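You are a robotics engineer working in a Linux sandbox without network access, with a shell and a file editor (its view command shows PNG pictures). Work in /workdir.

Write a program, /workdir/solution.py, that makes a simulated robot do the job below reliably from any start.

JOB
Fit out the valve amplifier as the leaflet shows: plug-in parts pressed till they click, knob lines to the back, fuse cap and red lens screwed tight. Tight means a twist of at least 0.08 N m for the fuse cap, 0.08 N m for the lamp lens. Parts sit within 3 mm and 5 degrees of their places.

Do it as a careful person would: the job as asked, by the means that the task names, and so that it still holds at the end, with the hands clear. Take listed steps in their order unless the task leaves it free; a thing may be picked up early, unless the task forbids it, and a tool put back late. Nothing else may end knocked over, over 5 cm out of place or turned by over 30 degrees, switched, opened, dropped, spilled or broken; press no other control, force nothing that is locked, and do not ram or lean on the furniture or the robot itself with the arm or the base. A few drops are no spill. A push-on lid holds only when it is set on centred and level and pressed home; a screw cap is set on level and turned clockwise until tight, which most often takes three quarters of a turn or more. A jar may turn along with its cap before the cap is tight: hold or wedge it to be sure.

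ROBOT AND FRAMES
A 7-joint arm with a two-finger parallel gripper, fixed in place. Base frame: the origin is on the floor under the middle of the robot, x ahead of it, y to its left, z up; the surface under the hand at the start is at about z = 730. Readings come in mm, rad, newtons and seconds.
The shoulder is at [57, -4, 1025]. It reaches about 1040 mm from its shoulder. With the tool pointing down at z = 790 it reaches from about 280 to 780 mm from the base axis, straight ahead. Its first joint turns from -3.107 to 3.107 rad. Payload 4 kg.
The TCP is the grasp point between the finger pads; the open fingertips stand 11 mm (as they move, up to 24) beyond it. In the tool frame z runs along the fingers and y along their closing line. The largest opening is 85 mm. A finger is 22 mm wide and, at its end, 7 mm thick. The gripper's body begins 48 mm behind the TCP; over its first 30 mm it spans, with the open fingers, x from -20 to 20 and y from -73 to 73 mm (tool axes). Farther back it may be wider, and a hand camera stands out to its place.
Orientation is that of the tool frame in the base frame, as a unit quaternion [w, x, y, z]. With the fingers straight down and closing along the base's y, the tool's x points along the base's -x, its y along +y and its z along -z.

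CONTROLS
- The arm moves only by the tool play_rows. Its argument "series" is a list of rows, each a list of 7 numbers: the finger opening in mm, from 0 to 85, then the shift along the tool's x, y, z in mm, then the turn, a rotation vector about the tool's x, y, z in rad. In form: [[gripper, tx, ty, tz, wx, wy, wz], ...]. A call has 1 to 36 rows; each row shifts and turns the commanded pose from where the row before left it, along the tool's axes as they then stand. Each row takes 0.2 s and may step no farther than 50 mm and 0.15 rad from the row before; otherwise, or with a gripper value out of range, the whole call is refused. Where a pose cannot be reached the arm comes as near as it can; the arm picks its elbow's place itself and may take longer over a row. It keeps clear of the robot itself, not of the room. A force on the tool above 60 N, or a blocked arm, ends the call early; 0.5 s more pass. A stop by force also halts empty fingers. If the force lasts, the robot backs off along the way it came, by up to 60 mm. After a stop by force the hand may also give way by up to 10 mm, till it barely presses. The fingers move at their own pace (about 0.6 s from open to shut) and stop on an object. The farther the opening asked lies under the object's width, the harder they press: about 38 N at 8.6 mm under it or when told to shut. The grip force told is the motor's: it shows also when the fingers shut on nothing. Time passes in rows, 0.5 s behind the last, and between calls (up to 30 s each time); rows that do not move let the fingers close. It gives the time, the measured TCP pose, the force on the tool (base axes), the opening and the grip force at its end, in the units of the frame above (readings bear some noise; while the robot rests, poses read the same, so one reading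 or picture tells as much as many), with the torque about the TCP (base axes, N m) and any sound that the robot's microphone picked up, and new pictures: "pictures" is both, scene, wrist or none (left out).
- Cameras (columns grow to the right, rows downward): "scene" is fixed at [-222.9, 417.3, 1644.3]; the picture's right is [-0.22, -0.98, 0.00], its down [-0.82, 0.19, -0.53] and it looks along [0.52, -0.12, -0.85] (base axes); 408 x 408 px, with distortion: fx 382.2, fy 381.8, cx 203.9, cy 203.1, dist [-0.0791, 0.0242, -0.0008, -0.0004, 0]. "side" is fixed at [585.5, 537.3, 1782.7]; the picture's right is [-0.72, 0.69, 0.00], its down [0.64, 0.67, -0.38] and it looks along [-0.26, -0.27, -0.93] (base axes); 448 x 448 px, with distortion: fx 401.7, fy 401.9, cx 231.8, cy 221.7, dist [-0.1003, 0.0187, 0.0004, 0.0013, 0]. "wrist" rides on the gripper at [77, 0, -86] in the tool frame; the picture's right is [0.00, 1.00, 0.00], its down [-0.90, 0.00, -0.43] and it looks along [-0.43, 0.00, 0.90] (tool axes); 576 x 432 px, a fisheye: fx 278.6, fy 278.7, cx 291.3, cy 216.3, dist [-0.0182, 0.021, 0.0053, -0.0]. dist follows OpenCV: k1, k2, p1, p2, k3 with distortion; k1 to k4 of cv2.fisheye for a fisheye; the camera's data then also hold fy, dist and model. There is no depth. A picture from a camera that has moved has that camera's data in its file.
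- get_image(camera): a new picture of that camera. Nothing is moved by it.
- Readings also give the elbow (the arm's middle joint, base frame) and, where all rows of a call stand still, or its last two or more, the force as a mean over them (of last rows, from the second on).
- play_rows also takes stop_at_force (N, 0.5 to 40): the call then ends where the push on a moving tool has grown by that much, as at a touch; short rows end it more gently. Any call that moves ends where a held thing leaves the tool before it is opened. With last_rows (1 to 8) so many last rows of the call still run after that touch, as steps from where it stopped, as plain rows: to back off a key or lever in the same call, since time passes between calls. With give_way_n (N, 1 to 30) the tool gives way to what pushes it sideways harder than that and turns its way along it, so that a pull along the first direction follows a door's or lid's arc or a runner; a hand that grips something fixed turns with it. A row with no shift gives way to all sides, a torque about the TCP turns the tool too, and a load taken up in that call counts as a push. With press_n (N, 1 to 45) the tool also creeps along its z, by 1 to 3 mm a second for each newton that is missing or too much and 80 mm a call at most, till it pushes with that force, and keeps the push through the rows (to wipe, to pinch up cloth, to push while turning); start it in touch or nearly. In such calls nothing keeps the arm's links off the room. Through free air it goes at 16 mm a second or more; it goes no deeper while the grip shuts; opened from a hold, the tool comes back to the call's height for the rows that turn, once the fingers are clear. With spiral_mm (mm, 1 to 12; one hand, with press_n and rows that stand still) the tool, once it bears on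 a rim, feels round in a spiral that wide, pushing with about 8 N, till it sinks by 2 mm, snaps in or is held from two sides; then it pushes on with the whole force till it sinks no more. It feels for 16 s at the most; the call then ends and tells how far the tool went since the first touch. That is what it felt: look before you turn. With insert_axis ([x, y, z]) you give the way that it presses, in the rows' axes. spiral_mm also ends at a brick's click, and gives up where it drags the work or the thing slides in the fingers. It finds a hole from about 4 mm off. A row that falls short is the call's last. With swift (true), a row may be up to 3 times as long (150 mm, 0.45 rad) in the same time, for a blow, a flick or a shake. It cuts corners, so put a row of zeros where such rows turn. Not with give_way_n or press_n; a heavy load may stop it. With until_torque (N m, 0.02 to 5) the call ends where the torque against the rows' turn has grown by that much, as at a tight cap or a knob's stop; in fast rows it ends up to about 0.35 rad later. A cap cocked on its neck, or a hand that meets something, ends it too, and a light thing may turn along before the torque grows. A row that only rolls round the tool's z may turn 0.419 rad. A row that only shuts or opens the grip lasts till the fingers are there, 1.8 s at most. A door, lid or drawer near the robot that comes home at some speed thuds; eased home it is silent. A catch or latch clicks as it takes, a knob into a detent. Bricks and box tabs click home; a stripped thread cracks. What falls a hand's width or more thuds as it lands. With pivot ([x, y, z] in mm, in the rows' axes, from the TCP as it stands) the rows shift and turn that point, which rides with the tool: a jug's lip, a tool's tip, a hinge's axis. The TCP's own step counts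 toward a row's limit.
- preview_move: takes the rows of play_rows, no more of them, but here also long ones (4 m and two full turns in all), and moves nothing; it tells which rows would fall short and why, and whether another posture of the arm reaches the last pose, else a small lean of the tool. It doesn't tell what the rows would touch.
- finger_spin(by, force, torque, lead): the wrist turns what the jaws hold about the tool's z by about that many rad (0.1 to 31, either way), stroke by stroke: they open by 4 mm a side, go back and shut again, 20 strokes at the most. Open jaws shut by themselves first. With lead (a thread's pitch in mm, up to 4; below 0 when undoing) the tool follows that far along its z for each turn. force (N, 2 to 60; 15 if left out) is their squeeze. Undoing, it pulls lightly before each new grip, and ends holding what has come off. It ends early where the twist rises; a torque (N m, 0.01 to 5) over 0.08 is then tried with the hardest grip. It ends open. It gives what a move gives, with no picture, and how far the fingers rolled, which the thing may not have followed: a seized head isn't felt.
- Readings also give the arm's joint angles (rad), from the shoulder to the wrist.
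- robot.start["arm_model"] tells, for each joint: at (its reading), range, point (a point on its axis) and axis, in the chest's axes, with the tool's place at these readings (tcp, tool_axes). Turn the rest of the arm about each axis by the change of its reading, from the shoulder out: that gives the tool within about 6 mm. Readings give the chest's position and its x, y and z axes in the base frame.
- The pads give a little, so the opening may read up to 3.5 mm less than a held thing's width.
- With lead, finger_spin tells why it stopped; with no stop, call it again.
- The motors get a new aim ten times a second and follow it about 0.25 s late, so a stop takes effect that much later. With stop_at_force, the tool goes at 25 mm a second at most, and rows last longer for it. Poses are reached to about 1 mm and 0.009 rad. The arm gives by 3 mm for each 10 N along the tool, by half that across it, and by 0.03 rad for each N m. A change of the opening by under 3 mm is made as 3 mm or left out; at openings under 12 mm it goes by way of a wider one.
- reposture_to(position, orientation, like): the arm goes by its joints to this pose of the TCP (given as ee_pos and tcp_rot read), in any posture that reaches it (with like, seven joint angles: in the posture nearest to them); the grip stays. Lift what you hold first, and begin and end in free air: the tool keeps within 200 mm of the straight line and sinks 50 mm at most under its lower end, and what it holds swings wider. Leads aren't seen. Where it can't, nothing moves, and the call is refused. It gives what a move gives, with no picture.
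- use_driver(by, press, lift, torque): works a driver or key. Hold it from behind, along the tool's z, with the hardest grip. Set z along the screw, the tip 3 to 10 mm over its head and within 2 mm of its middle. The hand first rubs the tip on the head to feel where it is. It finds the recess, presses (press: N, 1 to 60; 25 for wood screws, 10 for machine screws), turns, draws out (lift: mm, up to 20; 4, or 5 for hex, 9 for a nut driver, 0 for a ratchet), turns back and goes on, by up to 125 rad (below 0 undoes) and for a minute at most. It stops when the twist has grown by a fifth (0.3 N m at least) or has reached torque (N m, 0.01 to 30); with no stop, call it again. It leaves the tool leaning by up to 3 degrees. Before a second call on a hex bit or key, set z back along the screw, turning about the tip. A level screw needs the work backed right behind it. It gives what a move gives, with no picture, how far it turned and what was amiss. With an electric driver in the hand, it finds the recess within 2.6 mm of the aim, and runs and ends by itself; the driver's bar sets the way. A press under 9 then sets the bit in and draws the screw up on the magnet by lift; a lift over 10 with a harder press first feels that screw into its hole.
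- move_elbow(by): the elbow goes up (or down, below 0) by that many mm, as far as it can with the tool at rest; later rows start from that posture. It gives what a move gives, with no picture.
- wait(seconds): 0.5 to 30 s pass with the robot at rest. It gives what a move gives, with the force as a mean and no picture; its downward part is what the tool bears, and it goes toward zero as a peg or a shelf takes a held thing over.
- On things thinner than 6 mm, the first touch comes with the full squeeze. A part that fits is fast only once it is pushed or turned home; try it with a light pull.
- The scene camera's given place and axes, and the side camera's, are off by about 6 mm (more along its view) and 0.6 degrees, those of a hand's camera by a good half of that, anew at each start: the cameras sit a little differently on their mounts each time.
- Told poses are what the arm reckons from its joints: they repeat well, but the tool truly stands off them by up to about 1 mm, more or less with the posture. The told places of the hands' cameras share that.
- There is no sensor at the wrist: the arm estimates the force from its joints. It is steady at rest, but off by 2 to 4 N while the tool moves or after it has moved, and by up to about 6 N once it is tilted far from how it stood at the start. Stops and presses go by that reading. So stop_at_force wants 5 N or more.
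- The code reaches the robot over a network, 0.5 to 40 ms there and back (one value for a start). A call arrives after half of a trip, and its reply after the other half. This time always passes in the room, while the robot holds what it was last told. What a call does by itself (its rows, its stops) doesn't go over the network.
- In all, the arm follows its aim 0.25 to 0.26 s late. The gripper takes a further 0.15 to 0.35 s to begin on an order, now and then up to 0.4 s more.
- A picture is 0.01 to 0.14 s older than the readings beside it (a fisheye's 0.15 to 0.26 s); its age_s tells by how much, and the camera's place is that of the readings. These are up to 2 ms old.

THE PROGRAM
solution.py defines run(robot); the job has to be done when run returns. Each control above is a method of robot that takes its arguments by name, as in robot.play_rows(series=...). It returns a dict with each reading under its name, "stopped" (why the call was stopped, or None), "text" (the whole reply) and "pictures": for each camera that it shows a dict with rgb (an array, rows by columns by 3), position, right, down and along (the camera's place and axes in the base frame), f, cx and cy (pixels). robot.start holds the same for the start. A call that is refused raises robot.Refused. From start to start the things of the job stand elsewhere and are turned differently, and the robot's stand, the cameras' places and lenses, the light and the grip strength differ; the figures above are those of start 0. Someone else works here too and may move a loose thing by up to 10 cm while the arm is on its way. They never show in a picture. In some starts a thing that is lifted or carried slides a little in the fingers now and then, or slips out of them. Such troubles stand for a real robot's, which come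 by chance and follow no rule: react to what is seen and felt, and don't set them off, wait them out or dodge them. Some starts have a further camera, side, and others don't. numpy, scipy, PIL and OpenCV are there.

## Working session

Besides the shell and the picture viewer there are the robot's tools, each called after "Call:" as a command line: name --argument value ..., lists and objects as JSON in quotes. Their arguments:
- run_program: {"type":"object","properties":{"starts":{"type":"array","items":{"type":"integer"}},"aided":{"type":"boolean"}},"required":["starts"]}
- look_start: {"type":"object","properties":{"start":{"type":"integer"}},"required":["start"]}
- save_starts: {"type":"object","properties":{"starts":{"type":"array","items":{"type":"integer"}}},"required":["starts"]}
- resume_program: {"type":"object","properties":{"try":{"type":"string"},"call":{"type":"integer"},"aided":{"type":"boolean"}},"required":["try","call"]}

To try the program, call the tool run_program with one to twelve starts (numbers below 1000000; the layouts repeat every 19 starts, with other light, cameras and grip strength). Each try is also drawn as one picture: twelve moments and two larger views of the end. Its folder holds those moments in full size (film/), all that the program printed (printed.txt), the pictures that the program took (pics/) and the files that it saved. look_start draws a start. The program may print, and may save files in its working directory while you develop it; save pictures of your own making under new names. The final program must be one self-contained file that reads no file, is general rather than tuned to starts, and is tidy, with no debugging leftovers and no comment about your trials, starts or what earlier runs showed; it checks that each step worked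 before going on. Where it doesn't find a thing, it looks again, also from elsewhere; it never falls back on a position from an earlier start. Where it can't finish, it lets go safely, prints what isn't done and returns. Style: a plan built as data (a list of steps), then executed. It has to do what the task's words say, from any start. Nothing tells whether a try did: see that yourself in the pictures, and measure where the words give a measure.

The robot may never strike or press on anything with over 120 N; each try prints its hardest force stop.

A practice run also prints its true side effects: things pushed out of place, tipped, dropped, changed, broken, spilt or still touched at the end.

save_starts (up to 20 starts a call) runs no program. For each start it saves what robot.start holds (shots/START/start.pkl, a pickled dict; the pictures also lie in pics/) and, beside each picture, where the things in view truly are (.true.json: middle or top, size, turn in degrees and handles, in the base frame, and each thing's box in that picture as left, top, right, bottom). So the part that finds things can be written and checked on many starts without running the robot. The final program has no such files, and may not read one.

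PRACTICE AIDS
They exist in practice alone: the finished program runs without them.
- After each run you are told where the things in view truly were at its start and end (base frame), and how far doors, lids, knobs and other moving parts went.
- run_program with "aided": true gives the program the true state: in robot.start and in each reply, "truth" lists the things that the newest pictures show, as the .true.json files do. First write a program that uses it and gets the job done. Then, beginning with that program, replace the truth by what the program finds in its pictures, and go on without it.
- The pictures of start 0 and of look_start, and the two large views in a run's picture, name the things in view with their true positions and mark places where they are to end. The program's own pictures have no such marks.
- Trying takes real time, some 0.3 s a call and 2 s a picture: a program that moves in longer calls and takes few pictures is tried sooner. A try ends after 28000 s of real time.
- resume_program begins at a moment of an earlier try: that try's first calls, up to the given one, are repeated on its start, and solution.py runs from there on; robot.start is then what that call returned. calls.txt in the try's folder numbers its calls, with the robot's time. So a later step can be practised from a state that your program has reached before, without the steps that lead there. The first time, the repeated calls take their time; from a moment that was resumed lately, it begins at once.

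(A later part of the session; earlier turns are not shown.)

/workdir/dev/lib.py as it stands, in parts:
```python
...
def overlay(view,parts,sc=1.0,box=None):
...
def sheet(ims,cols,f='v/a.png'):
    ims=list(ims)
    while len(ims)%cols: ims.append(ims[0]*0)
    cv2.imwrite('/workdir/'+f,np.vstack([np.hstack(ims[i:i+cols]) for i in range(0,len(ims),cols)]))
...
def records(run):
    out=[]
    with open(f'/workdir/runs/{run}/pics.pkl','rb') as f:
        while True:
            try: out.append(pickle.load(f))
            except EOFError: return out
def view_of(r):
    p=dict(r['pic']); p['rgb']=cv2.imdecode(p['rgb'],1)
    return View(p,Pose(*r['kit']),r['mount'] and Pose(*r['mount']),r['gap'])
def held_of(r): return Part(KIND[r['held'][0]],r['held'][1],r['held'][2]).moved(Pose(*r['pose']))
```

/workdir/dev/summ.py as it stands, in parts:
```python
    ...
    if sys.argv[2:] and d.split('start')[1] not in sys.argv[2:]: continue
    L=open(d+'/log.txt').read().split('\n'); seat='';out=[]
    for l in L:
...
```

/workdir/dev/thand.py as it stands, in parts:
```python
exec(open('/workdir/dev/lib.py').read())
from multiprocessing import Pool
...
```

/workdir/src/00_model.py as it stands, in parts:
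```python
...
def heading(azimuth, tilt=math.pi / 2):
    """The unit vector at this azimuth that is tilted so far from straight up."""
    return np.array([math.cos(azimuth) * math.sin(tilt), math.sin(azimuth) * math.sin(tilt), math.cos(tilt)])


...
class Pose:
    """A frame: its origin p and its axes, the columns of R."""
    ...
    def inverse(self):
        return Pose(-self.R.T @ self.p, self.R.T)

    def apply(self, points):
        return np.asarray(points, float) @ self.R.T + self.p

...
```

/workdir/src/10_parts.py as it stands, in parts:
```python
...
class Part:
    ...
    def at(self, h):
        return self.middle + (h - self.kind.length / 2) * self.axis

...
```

Call:
run_program --starts '[0,1,4,5,10,11,12,14,15,18]' --aided true

```text
start 0: the simulator could not run this start; take another

start 1: the simulator could not run this start; take another

start 4: the simulator could not run this start; take another

start 5: the program ran to its end; ended at 2212 s after 909 calls; force stops 0; side effects: none; picture: runs/019_start5/film.png
truly, at the start (base frame, mm): small valve middle [245.0, 330.0, 752.0], turned 176.0 degrees; valve shield middle [594.0, 156.0, 774.0], turned -45.0 degrees; small valve middle [199.0, 318.0, 753.0], turned 9.0 degrees; valve shield middle [633.0, 117.0, 774.0], turned -45.0 degrees; small valve middle [322.0, 179.0, 752.0], turned 123.0 degrees; valve shield middle [683.0, -8.0, 750.0], turned -163.0 degrees; power valve middle [159.0, 623.0, 746.0], turned 144.0 degrees; power valve middle [260.0, 654.0, 758.0], turned 41.0 degrees; rectifier valve middle [350.0, 594.0, 762.0], turned 18.0 degrees; smoothing capacitor middle [634.0, 218.0, 760.0], turned 15.0 degrees; smoothing capacitor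 middle [747.0, 66.0, 753.0], turned -7.0 degrees; pilot lamp middle [97.0, 531.0, 736.0], turned 163.0 degrees; fuse cap middle [713.0, -16.0, 741.0], turned -148.0 degrees; lamp lens middle [578.0, -16.0, 757.0], turned -45.0 degrees; control knob middle [499.0, 64.0, 751.0], turned -20.0 degrees; control knob middle [539.0, 24.0, 751.0], turned -85.0 degrees
truly, at the end (base frame, mm): small valve middle [381.0, 378.0, 823.0], turned -120.0 degrees; valve shield middle [417.0, 343.0, 826.0], turned 30.0 degrees; small valve middle [346.0, 414.0, 823.0], turned 142.0 degrees; valve shield middle [381.0, 378.0, 826.0], turned -105.0 degrees; small valve middle [417.0, 343.0, 823.0], turned -177.0 degrees; valve shield middle [346.0, 414.0, 826.0], turned -98.0 degrees; power valve middle [499.0, 261.0, 841.0], turned -29.0 degrees; power valve middle [459.0, 301.0, 840.0], turned -87.0 degrees; rectifier valve middle [518.0, 326.0, 849.0], turned -15.0 degrees; smoothing capacitor middle [442.0, 402.0, 821.0], turned -102.0 degrees; smoothing capacitor middle [479.0, 366.0, 821.0], turned -5.0 degrees; pilot lamp middle [480.0, 180.0, 808.0], turned 47.0 degrees; fuse cap middle [524.0, 216.0, 818.0], turned -50.0 degrees; lamp lens middle [480.0, 180.0, 813.0], turned -42.0 degrees; control knob middle [373.0, 299.0, 805.0], turned -46.0 degrees; control knob middle [337.0, 335.0, 805.0], turned -46.0 degrees
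troubles 2

start 10: the program ran to its end; ended at 2048 s after 813 calls; force stops 0; side effects: none; picture: runs/019_start10/film.png
truly, at the start (base frame, mm): small valve middle [97.0, 404.0, 752.0], turned 31.0 degrees; valve shield middle [605.0, 152.0, 756.0], turned -67.0 degrees; small valve middle [308.0, 252.0, 752.0], turned -154.0 degrees; valve shield middle [662.0, 141.0, 756.0], turned -151.0 degrees; small valve middle [51.0, 453.0, 753.0], turned 13.0 degrees; valve shield middle [564.0, -68.0, 756.0], turned -70.0 degrees; power valve middle [103.0, 692.0, 746.0], turned 148.0 degrees; power valve middle [260.0, 651.0, 758.0], turned -114.0 degrees; rectifier valve middle [276.0, 570.0, 799.0], turned -45.0 degrees; smoothing capacitor middle [688.0, 200.0, 760.0], turned -95.0 degrees; smoothing capacitor middle [774.0, 187.0, 760.0], turned 169.0 degrees; pilot lamp middle [92.0, 548.0, 736.0], turned -123.0 degrees; fuse cap middle [672.0, 4.0, 741.0], turned -78.0 degrees; lamp lens middle [578.0, -15.0, 757.0], turned -45.0 degrees; control knob middle [499.0, 64.0, 751.0], turned -20.0 degrees; control knob middle [523.0, 14.0, 751.0], turned 42.0 degrees
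truly, at the end (base frame, mm): small valve middle [346.0, 414.0, 824.0], turned 164.0 degrees; valve shield middle [381.0, 378.0, 826.0], turned 144.0 degrees; small valve middle [416.0, 343.0, 823.0], turned -171.0 degrees; valve shield middle [346.0, 414.0, 826.0], turned 160.0 degrees; small valve middle [381.0, 378.0, 823.0], turned 166.0 degrees; valve shield middle [416.0, 343.0, 826.0], turned -143.0 degrees; power valve middle [459.0, 300.0, 841.0], turned -61.0 degrees; power valve middle [499.0, 261.0, 841.0], turned -65.0 degrees; rectifier valve middle [518.0, 326.0, 849.0], turned -45.0 degrees; smoothing capacitor middle [442.0, 403.0, 821.0], turned -98.0 degrees; smoothing capacitor middle [479.0, 366.0, 820.0], turned -74.0 degrees; fuse cap middle [524.0, 216.0, 818.0], turned -61.0 degrees; lamp lens middle [480.0, 181.0, 813.0], turned 77.0 degrees; control knob middle [443.0, 229.0, 805.0], turned -42.0 degrees; control knob middle [302.0, 370.0, 805.0], turned -44.0 degrees; control knob middle [408.0, 264.0, 805.0], turned -41.0 degrees
troubles 1

start 11: the simulator could not run this start; take another

start 12: the program ran to its end; ended at 2419 s after 945 calls; force stops 0; side effects: none; picture: runs/019_start12/film.png
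truly, at the start (base frame, mm): small valve middle [192.0, 603.0, 741.0], turned 9.0 degrees; valve shield middle [700.0, 191.0, 774.0], turned -45.0 degrees; small valve middle [481.0, 656.0, 753.0], turned 32.0 degrees; valve shield middle [756.0, 161.0, 756.0], turned -95.0 degrees; small valve middle [308.0, 355.0, 752.0], turned 67.0 degrees; valve shield middle [798.0, -58.0, 744.0], turned -71.0 degrees; power valve middle [261.0, 700.0, 746.0], turned -51.0 degrees; power valve middle [360.0, 523.0, 790.0], turned -45.0 degrees; rectifier valve middle [408.0, 677.0, 762.0], turned -7.0 degrees; smoothing capacitor middle [730.0, 274.0, 760.0], turned 141.0 degrees; smoothing capacitor middle [906.0, 198.0, 760.0], turned 142.0 degrees; pilot lamp middle [150.0, 481.0, 748.0], turned -126.0 degrees; fuse cap middle [732.0, 67.0, 753.0], turned -45.0 degrees; lamp lens middle [690.0, -2.0, 754.0], turned 50.0 degrees; control knob middle [605.0, 99.0, 751.0], turned -20.0 degrees; control knob middle [645.0, 60.0, 751.0], turned -85.0 degrees
truly, at the end (base frame, mm): small valve middle [488.0, 415.0, 823.0], turned 157.0 degrees; valve shield middle [487.0, 414.0, 826.0], turned -90.0 degrees; small valve middle [522.0, 379.0, 823.0], turned -123.0 degrees; valve shield middle [452.0, 449.0, 826.0], turned 158.0 degrees; small valve middle [451.0, 449.0, 823.0], turned 135.0 degrees; valve shield middle [523.0, 379.0, 826.0], turned -100.0 degrees; power valve middle [565.0, 336.0, 841.0], turned 4.0 degrees; power valve middle [605.0, 297.0, 840.0], turned 91.0 degrees; rectifier valve middle [471.0, 680.0, 762.0], turned 157.0 degrees; smoothing capacitor middle [585.0, 401.0, 821.0], turned -109.0 degrees; smoothing capacitor middle [548.0, 438.0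, 821.0], turned -30.0 degrees; pilot lamp middle [586.0, 216.0, 808.0], turned -26.0 degrees; fuse cap middle [630.0, 251.0, 818.0], turned -27.0 degrees; lamp lens middle [586.0, 216.0, 813.0], turned -59.0 degrees; control knob middle [514.0, 299.0, 805.0], turned -42.0 degrees; control knob middle [645.0, 60.0, 751.0], turned -85.0 degrees
Not done: rectifier valve (the hand cannot get at the part)
STOPPED BY GUARD
troubles 9

start 14: the program ran to its end; ended at 2122 s after 879 calls; force stops 0; side effects: none; picture: runs/019_start14/film.png
truly, at the start (base frame, mm): small valve middle [422.0, 562.0, 752.0], turned -157.0 degrees; valve shield middle [691.0, 128.0, 756.0], turned -83.0 degrees; small valve middle [419.0, 149.0, 752.0], turned -168.0 degrees; valve shield middle [739.0, 82.0, 774.0], turned -45.0 degrees; small valve middle [446.0, 182.0, 752.0], turned -129.0 degrees; valve shield middle [635.0, -84.0, 756.0], turned 168.0 degrees; power valve middle [300.0, 513.0, 790.0], turned -45.0 degrees; power valve middle [264.0, 625.0, 746.0], turned 125.0 degrees; rectifier valve middle [382.0, 535.0, 799.0], turned -45.0 degrees; smoothing capacitor middle [729.0, 187.0, 760.0], turned -80.0 degrees; smoothing capacitor middle [1026.0, 90.0, 748.0], turned -2.0 degrees; pilot lamp middle [165.0, 456.0, 742.0], turned -2.0 degrees; fuse cap middle [732.0, -3.0, 753.0], turned -45.0 degrees; lamp lens middle [703.0, -81.0, 754.0], turned 105.0 degrees; control knob middle [605.0, 29.0, 751.0], turned -20.0 degrees; control knob middle [645.0, -11.0, 751.0], turned -85.0 degrees
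truly, at the end (base frame, mm): small valve middle [522.0, 308.0, 823.0], turned -137.0 degrees; valve shield middle [452.0, 379.0, 826.0], turned 160.0 degrees; small valve middle [451.0, 379.0, 823.0], turned 137.0 degrees; valve shield middle [523.0, 308.0, 826.0], turned -89.0 degrees; small valve middle [487.0, 343.0, 823.0], turned -111.0 degrees; valve shield middle [487.0, 343.0, 826.0], turned -128.0 degrees; power valve middle [565.0, 265.0, 840.0], turned 105.0 degrees; power valve middle [605.0, 226.0, 841.0], turned 127.0 degrees; rectifier valve middle [624.0, 291.0, 849.0], turned -90.0 degrees; smoothing capacitor middle [548.0, 367.0, 820.0], turned -79.0 degrees; smoothing capacitor middle [585.0, 331.0, 820.0], turned -153.0 degrees; fuse cap middle [630.0, 181.0, 818.0], turned -28.0 degrees; lamp lens middle [586.0, 145.0, 813.0], turned 125.0 degrees; control knob middle [443.0, 299.0, 805.0], turned -42.0 degrees; control knob middle [408.0, 335.0, 805.0], turned -44.0 degrees; control knob middle [514.0, 229.0, 805.0], turned -44.0 degrees
troubles 2

start 15: the program did not end by itself; ended at 126 s after 51 calls; force stops 0; side effects: none; picture: runs/019_start15/film.png
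truly, at the start (base frame, mm): fuse middle [69.0, 486.0, 758.0], turned -45.0 degrees; small valve middle [164.0, 371.0, 752.0], turned -64.0 degrees; valve shield middle [662.0, 262.0, 756.0], turned -160.0 degrees; small valve middle [293.0, 254.0, 752.0], turned 26.0 degrees; valve shield middle [556.0, 184.0, 756.0], turned -164.0 degrees; small valve middle [4.0, 534.0, 740.0], turned 134.0 degrees; valve shield middle [629.0, 100.0, 756.0], turned -140.0 degrees; power valve middle [118.0, 756.0, 746.0], turned -55.0 degrees; power valve middle [260.0, 678.0, 758.0], turned -170.0 degrees; rectifier valve middle [240.0, 605.0, 799.0], turned -45.0 degrees; smoothing capacitor middle [620.0, 231.0, 769.0], turned -45.0 degrees; smoothing capacitor middle [886.0, 165.0, 748.0], turned -1.0 degrees; pilot lamp middle [242.0, 265.0, 748.0], turned 148.0 degrees; fuse cap middle [590.0, 67.0, 753.0], turned -45.0 degrees; lamp lens middle [585.0, -46.0, 741.0], turned -10.0 degrees; control knob middle [464.0, 99.0, 751.0], turned -20.0 degrees
truly, at the end (base frame, mm): small valve middle [164.0, 371.0, 752.0], turned -64.0 degrees; valve shield middle [662.0, 262.0, 756.0], turned -160.0 degrees; small valve middle [293.0, 254.0, 752.0], turned 26.0 degrees; valve shield middle [556.0, 184.0, 756.0], turned -164.0 degrees; small valve middle [4.0, 534.0, 740.0], turned 134.0 degrees; valve shield middle [629.0, 100.0, 756.0], turned -140.0 degrees; power valve middle [118.0, 756.0, 746.0], turned -55.0 degrees; power valve middle [260.0, 678.0, 758.0], turned -170.0 degrees; rectifier valve middle [240.0, 605.0, 799.0], turned -45.0 degrees; smoothing capacitor middle [620.0, 231.0, 769.0], turned -45.0 degrees; smoothing capacitor middle [886.0, 165.0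, 748.0], turned -1.0 degrees; fuse cap middle [590.0, 67.0, 753.0], turned -45.0 degrees; lamp lens middle [585.0, -46.0, 741.0], turned -10.0 degrees; control knob middle [464.0, 99.0, 751.0], turned -20.0 degrees; control knob middle [503.0, 59.0, 751.0], turned -85.0 degrees; control knob middle [511.0, 146.0, 751.0], turned 15.0 degrees

start 18: the program did not end by itself; ended at 93 s after 46 calls; force stops 0; side effects: none; picture: runs/019_start18/film.png
truly, at the start (base frame, mm): small valve middle [332.0, 653.0, 752.0], turned -158.0 degrees; valve shield middle [559.0, 191.0, 774.0], turned -45.0 degrees; small valve middle [216.0, 360.0, 752.0], turned 112.0 degrees; valve shield middle [597.0, 152.0, 774.0], turned -45.0 degrees; small valve middle [228.0, 700.0, 754.0], turned -22.0 degrees; valve shield middle [473.0, 15.0, 756.0], turned -162.0 degrees; power valve middle [82.0, 670.0, 746.0], turned -30.0 degrees; power valve middle [159.0, 584.0, 790.0], turned -70.0 degrees; rectifier valve middle [240.0, 605.0, 799.0], turned -45.0 degrees; smoothing capacitor middle [601.0, 228.0, 760.0], turned 66.0 degrees; smoothing capacitor middle [767.0, 204.0, 759.0], turned -135.0 degrees; pilot lamp middle [281.0, 290.0, 748.0], turned -146.0 degrees; fuse cap middle [632.0, 60.0, 753.0], turned -50.0 degrees; lamp lens middle [543.0, 20.0, 757.0], turned -45.0 degrees; control knob middle [464.0, 99.0, 751.0], turned -20.0 degrees; control knob middle [518.0, 51.0, 751.0], turned -142.0 degrees
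truly, at the end (base frame, mm): small valve middle [332.0, 653.0, 752.0], turned -158.0 degrees; valve shield middle [559.0, 191.0, 774.0], turned -45.0 degrees; small valve middle [216.0, 360.0, 752.0], turned 112.0 degrees; valve shield middle [597.0, 152.0, 774.0], turned -45.0 degrees; small valve middle [228.0, 700.0, 754.0], turned -22.0 degrees; valve shield middle [473.0, 15.0, 756.0], turned -162.0 degrees; power valve middle [82.0, 670.0, 746.0], turned -30.0 degrees; power valve middle [159.0, 584.0, 790.0], turned -70.0 degrees; rectifier valve middle [240.0, 605.0, 799.0], turned -45.0 degrees; smoothing capacitor middle [601.0, 228.0, 760.0], turned 66.0 degrees; smoothing capacitor middle [767.0, 204.0, 759.0], turned -135.0 degrees; pilot lamp middle [281.0, 290.0, 748.0], turned -146.0 degrees; fuse cap middle [632.0, 60.0, 753.0], turned -50.0 degrees; lamp lens middle [543.0, 20.0, 757.0], turned -45.0 degrees; control knob middle [464.0, 99.0, 751.0], turned -20.0 degrees; control knob middle [518.0, 51.0, 751.0], turned -142.0 degrees
```

```bash
cd /workdir; python dev/summ.py 019; ls runs | grep 019; cat runs/019_start15/printed.txt | tail -5; tail -2 runs/019_start15/log.txt | cut -c1-150; free -m; grep "^==" runs/019_start5/log.txt | tr '\n' ' ' | sed 's/control //g;s/valve//g'; du -sh runs; df -h /workdir | tail -1
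```

```text
019_start0 | 
019_start1 | 
019_start4 | 
019_start0
019_start1
019_start10
019_start11
019_start12
019_start14
019_start15
019_start18
019_start4
019_start5
    122 repo n0  [295.2  89.8 819.1] F [-0.1  0.6 -1.6] gap 85.2  
    125 repo n0  [424.1 163.1 882.6] F [ 0.3 -0.1 -0.8] gap 85.2  
               total        used        free      shared  buff/cache   available
Mem:            3984         335        3549          13         325        3649
Swap:              0           0           0
== capacitor 1 real 674 cpu 90 == capacitor 2 real 740 cpu 97 == rectifier  real 785 cpu 99 == power  1 real 825 cpu 103 == power  2 real 873 cpu 106 == small  1 real 921 cpu 109 == small  2 real 975 cpu 114 == small  3 real 1092 cpu 138 ==  shield 1 real 1171 cpu 163 ==  shield 2 real 1218 cpu 166 ==  shield 3 real 1271 cpu 169 == pilot lamp real 1316 cpu 174 == fuse real 1623 cpu 352 == lamp lens real 1684 cpu 358 == fuse cap real 1860 cpu 360 == knob 1 real 2159 cpu 380 == knob 2 real 2198 cpu 381 == knob 3 real 2240 cpu 382 == knob 4 real 2301 cpu 384 == knob 5 real 2351 cpu 385 1.8G	runs
/dev/vda        252G  3.4G   78G   5% /Traceback (most recent call last):
  File "/workdir/dev/summ.py", line 13, in <module>
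    m=re.search(r'\[(.*?)\]\), (\S+), (\S+)\)',l); v=[float(x) for x in m[1].split()]
                                                      ~~~~~^^^
ValueError: could not convert string to float: '0.2,'
```

```bash
cd /workdir && sed -i 's/for x in m\[1\].split()\]/for x in m[1].replace(","," ").split()]/' dev/summ.py && sed -i "s/    L=open(d+'\/log.txt')/    if not glob.glob(d+'\/log.txt'): continue\n    L=open(d+'\/log.txt')/" dev/summ.py && python dev/summ.py 019 5 10 12 14; awk '/^== pilot lamp/,/^== control knob 1/' runs/019_start5/log.txt | grep -v "repo n0" | grep -v "fing n0.*gap [0-9.]*  $" | cut -c1-175 | awk '!(/play n4  / && prev ~ /play n4  /){print} {prev=$0}' | head -90
```

```text
019_start5 | pilot lamp: FREE pilot lamp [-387.  -92.  736.] az -78 tilt 95.0 sc 0.95 | pilot lamp: the hand cannot get at the part | pilot lamp: PRESS_TOP True | fuse: PRESS_TOP False | fuse cap: no such part was seen | knob 1: PLACE off [  0.1 -67.8  -0.4] | knob 3: PRESS_TOP True | knob 4: PLACE off [-255.7    8.8   53.6] | knob 4: PRESS_TOP True | knob 5: PLACE off [-187.   106.1   53.6] | END real 2393 cpu 386
019_start10 | capacitor 2: the part is no longer where it was | shield 1: PRESS_TOP True | shield 2: PRESS_TOP True | shield 3: PRESS_TOP True | pilot lamp: PRESS_TOP True | fuse: PRESS_TOP False | knob 2: PLACE off [92.4 20.6 -0.2] | knob 3: PLACE off [-55.5   0.8  -0.2] | END real 2092 cpu 181
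019_start12 | capacitor 2: HOLD [0.0, 0.6, 5.2] t1/0.3 | rectifier: FREE rectifier valve [-320.1  132.7  762. ] az 146 tilt 85.0 | rectifier: the hand cannot get at the part | rectifier: FREE rectifier valve [-313.8  141.7  762. ] az 142 tilt 85.0 | rectifier: the hand cannot get at the part | rectifier: FREE rectifier valve [-307.5  150.2  762. ] az 140 tilt 85.0 | rectifier: the hand cannot get at the part | rectifier: FREE rectifier valve [-307.4  149.5  762. ] az 140 tilt 85.0 | rectifier: the hand cannot get at the part | rectifier: FREE rectifier valve [-307.9  150.3  762. ] az 140 tilt 85.0 | rectifier: the hand cannot get at the part | rectifier: FREE rectifier valve [-300.6  158.1  762. ] az 137 tilt 85.0 | rectifier: the hand cannot get at the part | rectifier: FREE rectifier valve [-291.8  166.5  762. ] az 134 tilt 85.0 | rectifier: the hand cannot get at the part | rectifier: FREE rectifier valve [-286.6  171.2  762. ] az 133 tilt 85.0 | rectifier: the hand cannot get at the part | shield 2: HOLD [0.1, 1.3, 1.1] t179/0.1 | shield 2: the part does not go in | shield 2: HOLD [-0.9, 0.3, 0.5] t179/0.1 | shield 3: PRESS_TOP True | pilot lamp: HOLD [0.8, -0.3, 0.2] t6/0.1 | pilot lamp: PRESS_TOP True | fuse: PRESS_TOP False | knob 1: PLACE off [ -1.1 -67.1  -0.5] | knob 2: PLACE off [ -0.8 -68.3  -0.5] | knob 3: PLACE off [62.5  4.9 -0.5] | END real 2402 cpu 211
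019_start14 | capacitor 1: the arm stopped on its way: None | shield 2: PRESS_TOP True | pilot lamp: the arm stopped on its way: the held thing left the tool; the commanded pos | pilot lamp: PRESS_TOP True | fuse: PRESS_TOP False | knob 3: PLACE off [-55.1   1.3  -0.5] | knob 5: PLACE off [-128.2  115.7   53.5] | END real 2248 cpu 163
== pilot lamp real 1316 cpu 174
    981 play n1  [-40.8   1.3 898.3] F [-1.8  0.3 -1. ] gap 85.3  
  INSPECT pilot lamp [-387.  -92.  736.] az -78 tilt 95.0 sc 0.95 | true (array([ 0.1, -0. ,  0.1]), 96)
  FREE pilot lamp [-387.  -92.  736.] az -78 tilt 95.0 sc 0.95
    1002 play n1  [-358.6  -96.4  821.9] F [ 0.1  0.3 -0.7] gap 0.0  
    1010 play n3  [-390.4  -90.9  772.7] F [ 0.1 -1.   0.7] gap 0.0  
    1013 play n12 stop_at_force=5 [-390.4  -90.6  767.9] F [-0.3 -1.3  5. ] gap 0.0  
    1014 play n4 stop_at_force=14 [-397.4  -91.7  767. ] F [-0.7 -1.8  4.5] gap 0.0  
    1016 play n4  [-396.4  -92.3  769.1] F [-0.2 -1.4  0.7] gap 0.0  
    1017 play n3  [-396.   -92.1  796.8] F [-0.8 -1.5  0.3] gap 0.0  
  TROUBLE in choose the hand cannot get at the part
    1019 play n1  [-396.3  -92.3  796.3] F [-1.  -2.  -0.1] gap 85.3  
  INSPECT pilot lamp [-389.8  -92.3  736. ] az -82 tilt 95.0 sc 0.97 | true (array([ 0.1, -1.2,  0.1]), 97)
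  MOVE ('ends', 1) cost 6.7 open 37 43 held at [-7.5  0.  21.4] to pilot lamp [-340.   30.  761.] az -60 tilt 95.0 sc 0.00 hand az -60
    1065 play n1  [-356.8  -97.1  821.7] F [ 0.2  0.8 -0.9] gap 36.3  
    1070 play n2 stop_at_force=12 [-396.5  -95.2  770.8] F [-0.7 -0.6  0.6] gap 36.3  
    1072 play n4 stop_at_force=10 [-397.3  -95.7  757.2] F [-0.3  1.   0.4] gap 36.3  
    1073 play n1 stop_at_force=10 [-397.1  -94.5  757.8] F [-0.7 -0.6 -0.9] gap 36.3  
    1074 play n1  [-397.1  -94.5  757.8] F [-0.7 -0.6 -0.9] gap 25.2  
    1076 play n3  [-396.4  -96.2  786.8] F [-0.3 -0.4  1. ] gap 25.2  
  HOLD true-believed (tool) [ 0.5 -0.1 -0.6] tilt 98 / 95.1
  HOLD true-believed (tool) [ 0.1 -0.5 -0.6] tilt 98 / 95.0
    1082 play n1 stop_at_force=12 [-345.8   24.9  797.2] F [-0.7 -0.5  0.2] gap 25.2  
    1084 play n4 stop_at_force=10 [-345.4   24.7  782.9] F [-0.4 -1.   0.6] gap 25.2  
    1085 play n1  [-345.4   24.5  783. ] F [-0.5 -1.1  0.5] gap 42.8  
    1087 play n3  [-345.5   24.1  807.3] F [-0.4 -0.7 -1. ] gap 42.8  
    1089 play n1  [-345.7   24.1  807.2] F [-0.4 -0.7 -1.1] gap 85.3  
  INSPECT pilot lamp [-340.5   30.9  761. ] az -61 tilt 95.0 sc 0.85 | true (array([ 0.2, -1.3,  0.1]), 97)
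  MOVE (30, 1) cost 4.0 open 29 29 held at [-5.5  0.  26. ] to pilot lamp [132. -68. 807.] az 0 tilt 0.0 sc 0.00 hand az 45
    1109 play n1  [-330.3   14.4  850.3] F [ 0.1  0.8 -0.8] gap 28.8  
    1122 play n1 stop_at_force=12 [-329.8   12.4  791. ] F [ 0.1 -3.   2. ] gap 28.8  
    1124 play n4 stop_at_force=10 [-331.    12.7  777.1] F [-0.2 -3.2  2.8] gap 28.8  
    1125 play n1 stop_at_force=10 [-329.6   12.   777.1] F [-0.5 -2.8  2.4] gap 28.8  
    1126 play n1  [-329.6   12.   777. ] F [-0.9 -2.8  2.4] gap 10.5  
    1128 play n3  [-330.8   12.3  800.8] F [-1.9 -3.2  1.1] gap 10.5  
  HOLD true-believed (tool) [-0.  -0.  -0.5] tilt 97 / 95.2
  HOLD true-believed (tool) [-0.2 -0.1  0.1] tilt 2 / 0.1
    1142 play n1 stop_at_force=12 [144.  -55.8 844.7] F [ 2.4  0.7 -0.7] gap 10.5  
    1144 play n2 stop_at_force=10 [144.5 -55.6 838.3] F [ 2.   1.1 -1. ] gap 10.5  
    1145 play n1 stop_at_force=10 [144.6 -55.1 839.7] F [ 1.9  0.4 -1.3] gap 10.5  
    1163 play n10 press_n=7 [144.8 -55.7 828.3] F [0.6 2.  5.9] gap 10.5  
      TEXT chest axes: [[1.0, 0.0, 0.0001], [0.0, 1.0, 0.0], [-0.0001, 0.0, 1.0]]
    1165 play n1  [144.7 -55.6 828.4] F [ 0.8  0.9 -1.7] gap 29.2  
    1167 play n5  [145.1 -57.  867.1] F [ 2.5  0.4 -2.1] gap 29.2  
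    1168 play n1  [144.8 -57.6 867. ] F [ 2.   0.5 -2.2] gap 0.0  
    1174 play n2 stop_at_force=12 [132.4 -67.6 855.2] F [-0.7 -0.2 -0.3] gap 0.0  
    1175 play n2 stop_at_force=10 [131.7 -68.2 848.6] F [-1.   0.2 -0.9] gap 0.0  
    1178 play n10 press_n=20 [132.2 -66.9 843.8] F [-4.7 -1.7 20. ] gap 0.0  heard: snap
      TEXT heard: snap
    1179 play n4  [132.  -69.2 860.2] F [-0.1 -0.5 -0.9] gap 0.0  
  PRESS_TOP True
  SEATED pilot lamp (array([ 0.1, -1. ,  1.1]), 0, 47.0)
== fuse real 1623 cpu 352
    1181 play n1  [131.5 -69.  859.8] F [ 0.1 -0.5 -1. ] gap 85.3  
  INSPECT fuse [-325.3 -143.1  758. ] az 0 tilt 0.0 sc 1.04 | true (array([ 0.6, -1.2,  0.1]), 0)
  MOVE (0, 1) cost 3.2 open 24 24 held at [ 0.   0.  30.4] to fuse [138. -12. 809.] az 0 tilt 0.0 sc 0.00 hand az -180
    1209 play n1  [-283.9 -193.3  824.8] F [ 0.  -0.6  1. ] gap 23.9  
    1223 play n1 stop_at_force=12 [-325.1 -143.8  801.9] F [-0.2  0.6 -0.5] gap 23.9  
    1225 play n4 stop_at_force=10 [-324.8 -142.3  788.7] F [-0.3  1.5 -0.6] gap 23.9  
    1226 play n1 stop_at_force=10 [-325.2 -143.   788.7] F [ 0.2  1.1 -0.6] gap 23.9  
    1227 play n1  [-325.2 -143.   788.6] F [ 0.2  0.2 -0.5] gap 6.3  
    1228 play n3  [-325.3 -142.8  818.7] F [-0.7  0.2 -0.7] gap 6.3  
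  HOLD true-believed (tool) [0.  0.8 0.1] tilt 1 / 0.2
  HOLD true-believed (tool) [-0.5  0.  -0.7] tilt 1 / 0.2
    1239 play n2 stop_at_force=12 [138.1 -12.  868.5] F [-0.3  1.   1.7] gap 6.3  
    1240 play n2 stop_at_force=10 [137.8 -12.3 862.7] F [0.1 0.1 1.8] gap 6.3  
    1241 play n1 stop_at_force=10 [138.4 -10.8 863.1] F [0.2 0.7 1. ] gap 6.3  
    1250 play n10 press_n=7 [138.4 -13.6 839.6] F [ 0.3  0.7 -0.4] gap 6.3 stopped in row 10: it sank and bears again, or is held from two sides; the commanded pose is now the
      TEXT stopped in row 10: it sank and bears again, or is held from two sides; the commanded pose is now the measured one
    1252 play n1  [138.6 -13.9 839.4] F [ 0.1  0.1 -0.6] gap 23.9  
    1254 play n6  [138.8 -13.5 893.6] F [ 0.5  0.5 -0.4] gap 23.9  
    1256 play n1  [138.9 -13.5 893.2] F [ 0.4  0.5 -0.5] gap 0.0  
    1259 play n2 stop_at_force=12 [138.6 -12.3 859.7] F [-0.8  0.1  0.2] gap 0.0  
    1260 play n2 stop_at_force=10 [137.4 -13.  855.3] F [-0.4  1.5  0.4] gap 0.0  
    1261 play n1 stop_at_force=10 [138.2 -11.  853.9] F [-0.4  0.4  0.2] gap 0.0  
    1264 play n10 press_n=20 [138.1 -10.7 848.7] F [-4.5 -1.9 21.4] gap 0.0  
      TEXT chest axes: [[1.0, 0.0, 0.0005], [0.0, 1.0, 0.0002], [-0.0005, -0.0002, 1.0]]
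    1266 play n10 press_n=35 [138.2 -10.4 848.5] F [-8.7 -4.  35.4] gap 0.0  
      TEXT chest axes: [[1.0, 0.0, 0.0008], [0.0, 1.0, 0.0004], [-0.0008, -0.0004, 1.0]]
    1268 play n4  [138.2 -12.5 856.2] F [ 0.5 -0.1 -1.5] gap 0.0  
  PRESS_TOP False
  SEATED fuse (array([-0.3, -0.5,  0.1]), 0, -30.0)
== lamp lens real 1684 cpu 358
    1269 play n1 stop_at_force=12 [138.1 -12.9 871.5] F [-0.2  0.2 -1.1] gap 0.0  
    1271 play n1  [138.1 -12.8 871.6] F [-0.3  0.1 -1.1] gap 85.3  
  INSPECT lamp lens [ 340.7 -136.4  757. ] az 0 tilt 0.0 sc 1.24 | true (array([-0.7, -1.8,  0.1]), 0)
  MOVE (0, 1) cost 2.5 open 41 35 held at [ 0.   0.  11.2] to lamp lens [132. -68. 813.] az 0 tilt 0.0 sc 0.00 hand az -180
    1297 play n1  [ 286.5 -187.4  812.1] F [-1.4 -1.1 -0.6] gap 41.6  
    1306 play n2 stop_at_force=12 [ 340.7 -136.4  782.9] F [ 0.4  0.5 -0.2] gap 41.6  
    1307 play n4 stop_at_force=10 [ 340.4 -136.6  767.6] F [ 0.2 -0.4 -0.1] gap 41.6  
```

```bash
cd /workdir && sec(){ awk "/^== $2/{f=1;print;next} /^== /{f=0} f" runs/$1/log.txt | cut -c1-${3:-170}; }; echo "--14 cap1"; sec 019_start14 "capacitor 1" | grep -B4 -A1 TROUBLE; echo "--14 lamp";  sec 019_start14 "pilot lamp" | grep -v "repo n0.*  $" | head -14; echo "--12 cap2"; sec 019_start12 "capacitor 2" | grep -v "^    [0-9]" ; echo "--12 shield2"; sec 019_start12 "valve shield 2" | grep -v "^    [0-9]" | grep -v TEXT; echo "--10 cap2"; grep "SURVEY capa" runs/019_start10/log.txt; sec 019_start10 "capacitor 2" | grep -v "^    [0-9]" | head -8; echo "--10 shield"; sec 019_start10 "valve shield 1" | grep -A1 "press_n\|MOVE"; echo "--5 knob3";  sec 019_start5 "control knob 3" | grep -A1 "press_n"; echo "--5 cap"; grep "SURVEY" runs/019_start5/log.txt | grep "cap\|knob"
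```

```text
--14 cap1
    213 play n1  [474.3 194.3 754.6] F [-1.2 -1.9  0.4] gap 55.0  
    214 play n3  [475.6 194.5 779.9] F [-0.6 -2.4 -1.2] gap 55.0  
  HOLD true-believed (tool) [0.8 0.2 1.7] tilt 90 / 90.1
    217 repo n0  [476.2 158.3 895.5] F [-2.4 -1.1 -0.2] gap 55.0  
  TROUBLE in set_down the arm stopped on its way: None
    220 play n4  [476.9 158.8 901.7] F [-1.7 -0.9 -1. ] gap 55.0  
--14 lamp
== pilot lamp real 1416 cpu 125
    1081 play n1 stop_at_force=12 [-27.4 -11.1 918.3] F [ 1.3 -2.1  0.7] gap 35.8  
    1083 play n1 stop_at_force=12 [-27.4 -10.7 933. ] F [ 1.4 -2.3  2.2] gap 35.8  
    1084 play n1  [-28.  -11.1 933. ] F [ 2.2 -2.6  1.9] gap 85.1  
  INSPECT pilot lamp [-385.8 -145.1  742.5] az 0 tilt 180.0 sc 0.67 | true (array([ 0.4,  1.2, -0.5]), 180)
  MOVE (136, 1) cost 3.8 open 31 31 held at [ 5.2  0.  24.7] to pilot lamp [-280.  -50.  761.] az -5 tilt 95.0 sc 0.00 hand az 175
    1122 play n1  [-378.9 -215.8  798.7] F [ 1.7 -2.1  1.3] gap 30.7  
    1130 play n2 stop_at_force=12 [-406.1 -144.8  769.9] F [-1.5 -1.4  0.5] gap 30.7  
    1132 play n4 stop_at_force=10 [-407.3 -144.9  756.7] F [-0.3 -0.5 -0.5] gap 30.7  
    1133 play n1 stop_at_force=10 [-406.8 -145.4  756.7] F [-1.  -1.2 -0.7] gap 30.7  
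    1134 play n1  [-406.9 -145.2  757. ] F [-1.  -0.5 -0.3] gap 12.2  
    1136 play n3  [-406.5 -145.1  786.4] F [-0.7 -1.1 -0.6] gap 12.2  
  HOLD true-believed (tool) [ 0.4 -0.3  0.8] tilt 176 / 179.8
    1137 repo n0  [-405.  -148.7  806.2] F [-1.1 -0.9 -0.4] gap 0.0 the held thing left the tool; the commanded pose is now the measured one 
--12 cap2
== capacitor 2 real 761 cpu 72
  INSPECT capacitor [193.7  74.9 759.5] az 97 tilt 90.0 sc 1.36 | true (array([-1.1, -1.2,  0.5]), 90)
  MOVE (105, 1) cost 2.6 open 47 53 held at [-0.3  0.  20.1] to capacitor [-260.  -110.   772.5] az -2 tilt 90.0 sc 0.00 hand az 178
  HOLD true-believed (tool) [ 1.6  0.2 -0.7] tilt 90 / 90.1
  HOLD true-believed (tool) [ 1.  -0.4 -0.9] tilt 89 / 89.9
  INSPECT capacitor [-260.1 -105.8  772.5] az -2 tilt 90.0 sc 1.33 | true (array([-0.1, -0.9,  0.5]), 90)
  MOVE (48, 1) cost 3.4 open 53 53 held at [ 3.4  0.  14.3] to capacitor [  0.   62.  820.5] az 0 tilt 0.0 sc 0.00 hand az -30
  HOLD true-believed (tool) [ 0.5 -0.6  1.1] tilt 90 / 89.8
  HOLD true-believed (tool) [0.  0.6 5.2] tilt 1 / 0.3
      TEXT heard: snap | stopped in row 10: it sank and bears again, or is held from two sides; the commanded pose is now the measured one
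  SEATED capacitor 2 (array([ 0.3, -0.8,  0.5]), 0, -109.0)
--12 shield2
== valve shield 2 real 1431 cpu 165
  INSPECT valve shield [ 476.4 -113.2  744. ] az -117 tilt 90.0 sc 1.03 | true (array([-1.2, -0.3, -0. ]), 90)
  MOVE (42, 1) cost 3.5 open 46 36 held at [-12.    0.    7.8] to valve shield [-78.   2. 826.] az 0 tilt 0.0 sc 0.00 hand az -90
  HOLD true-believed (tool) [-0.5 -0.5  0.1] tilt 90 / 90.1
   REFUSED reposture_to [-0.3, 0.89, -0.02, 1.56, 1.45, -0.43, -1.01] [0.17, 0.45, -0.63, 2.13, -0.91, -0.28, -1.79]
   REFUSED reposture_to [-0.3, 0.89, -0.02, 1.56, 1.45, -0.43, -1.01] [-0.06, 0.67, -0.33, 1.85, 0.27, -0.35, -1.4]
  HOLD true-believed (tool) [0.1 1.3 1.1] tilt 179 / 0.1
  TROUBLE in set_in the part does not go in
  HOLD true-believed (tool) [-0.9  0.3  0.5] tilt 179 / 0.1
  INSPECT valve shield [230.3  -5.7 774. ] az 0 tilt 0.0 sc 0.97 | true (array([-0.4, -0.7, -0. ]), 0)
  MOVE (48, 1) cost 3.5 open 46 36 held at [-5.8  0.  12.4] to valve shield [-78.   2. 826.] az 0 tilt 0.0 sc 0.00 hand az -90
  HOLD true-believed (tool) [-0.8  0.2  0.8] tilt 1 / 0.3
  HOLD true-believed (tool) [-0.8 -0.2  0. ] tilt 0 / 0.2
  SEATED valve shield 2 (array([-0.3, -0.8, -0. ]), 0, -90.0)
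--10 cap2
  SURVEY capacitor [265.4  92.7 759.5] az 41 tilt 90.0 sc 1.32
  SURVEY capacitor [335.8 144.8 759.5] az -55 tilt 90.0 sc 1.28
== capacitor 2 real 726 cpu 81
  INSPECT NONE at [335.8 144.8 759.5] | true (array([-57.8,  78.4,   0.8]), 90)
  AROUND valve shield [240.1  -0.1 756. ] az 69 tilt 90.0 sc 1.25
  AROUND capacitor [278.2 223.8 759.5] az -55 tilt 90.0 sc 1.35
  AROUND valve shield [288.9  32.4 756. ] az -16 tilt 90.0 sc 1.31
  TROUBLE in choose the part is no longer where it was
  INSPECT capacitor [278.6 223.8 759.5] az -55 tilt 90.0 sc 1.36 | true (array([-0.6, -0.5,  0.8]), 90)
  MOVE (36, 1) cost 3.2 open 53 53 held at [-0.7  0.  14.5] to capacitor [  0.   62.  820.5] az 0 tilt 0.0 sc 0.00 hand az -30
--10 shield
  MOVE (48, 1) cost 3.4 open 46 46 held at [-11.8   0.    7. ] to valve shield [-128.    2.  826.] az 0 tilt 0.0 sc 0.00 hand az -150
    796 play n1  [252.4 -11.  843.4] F [ 1.  -0.4 -1.4] gap 46.4  
--
    848 play n10 press_n=18 [-138.9   -4.4  822.4] F [-1.6 -2.7  8.7] gap 28.1  
      TEXT chest axes: [[1.0, 0.0, 0.0002], [0.0, 1.0, 0.0001], [-0.0002, -0.0001, 1.0]]
--
    868 play n10 press_n=20 [-128.5    2.5  881.9] F [-1.9 -3.  19.9] gap 0.0  heard: snap
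      TEXT heard: snap
--5 knob3
    2057 play n10 press_n=18 [-28.1 -60.5 826.5] F [6.5 2.2 6.8] gap 19.9  
      TEXT chest axes: [[1.0, 0.0, -0.0001], [0.0, 1.0, 0.0], [0.0001, 0.0, 1.0]]
--
    2073 play n10 press_n=20 [-27.9 -59.5 838.9] F [-4.1 -3.7 20.7] gap 0.0  heard: snap
      TEXT heard: snap
--5 cap
  SURVEY capacitor [214.1  68.2 759.5] az 150 tilt 90.0 sc 1.21
  SURVEY capacitor [402.1  40.3 752. ] az -137 tilt 77.6 sc 1.18
  SURVEY control knob [ 284.2 -136.2  751.5] az 0 tilt 0.0 sc 1.46 line 48.8
  SURVEY control knob [228.  -69.8 751.5] az 0 tilt 0.0 sc 1.43 line 146.5
  SURVEY control knob [ 227.7 -136.3  751.5] az 0 tilt 0.0 sc 1.41 line 112.1
  SURVEY control knob [ 159.1 -166.1  751.5] az 0 tilt 0.0 sc 1.44 line 40.8
  SURVEY control knob [284.2 -69.4 751.5] az 0 tilt 0.0 sc 1.49 line 76.2
  SURVEY fuse cap [435.6 -42.1 741. ] az 0 tilt 180.0 sc 0.97
  SURVEY control knob [284.7 -69.2 751.5] az 0 tilt 0.0 sc 1.51 line 80.2
  SURVEY control knob [227.8 -69.9 751.5] az 0 tilt 0.0 sc 1.46 line 148.1
  SURVEY control knob [ 284.3 -136.3  751.5] az 0 tilt 0.0 sc 1.42 line 51.6
  SURVEY control knob [ 159.1 -166.6  751.5] az 0 tilt 0.0 sc 1.36 line 43.7
  SURVEY control knob [ 227.7 -136.3  751.5] az 0 tilt 0.0 sc 1.40 line 111.2
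  SURVEY fuse cap [435.9 -41.3 741. ] az 0 tilt 180.0 sc 1.08
```

```bash
cd /workdir && export OMP_NUM_THREADS=1 && cat > /tmp/a.py <<'EOF'
exec(open('/workdir/dev/lib.py').read())
ims=[];K=[]
for run in ('016_start3','019_start5','019_start10','019_start12','019_start14'):
    R=[r for r in records(run) if r['tag']=='hold' and r['held'][0]=='control knob']
    for r in R:
        v=view_of(r); p=held_of(r); kit=Pose(*r['kit']); tool=Pose(*r['pose'])
        T=[t for t in r['truth'] if t['name']=='control knob' and np.linalg.norm(kit.inverse().apply(t['centre'])-p.middle)<6]
        line=None
        if T: d=(kit@tool).R.T@heading(math.radians(T[0]['yaw']+90)); line=math.degrees(math.atan2(d[1],d[0]))
        K.append((r,line))
        im=overlay(v,[],box=(p.at(15),36,180)); cv2.putText(im,'%s'%(line and round(line,1)),(2,12),0,.45,(0,255,255)); ims.append(im)
pickle.dump(K,open('data/knobs.pkl','wb')); print(len(ims))
sheet(ims[:24],8)
EOF
python /tmp/a.py
```

```text
48
```

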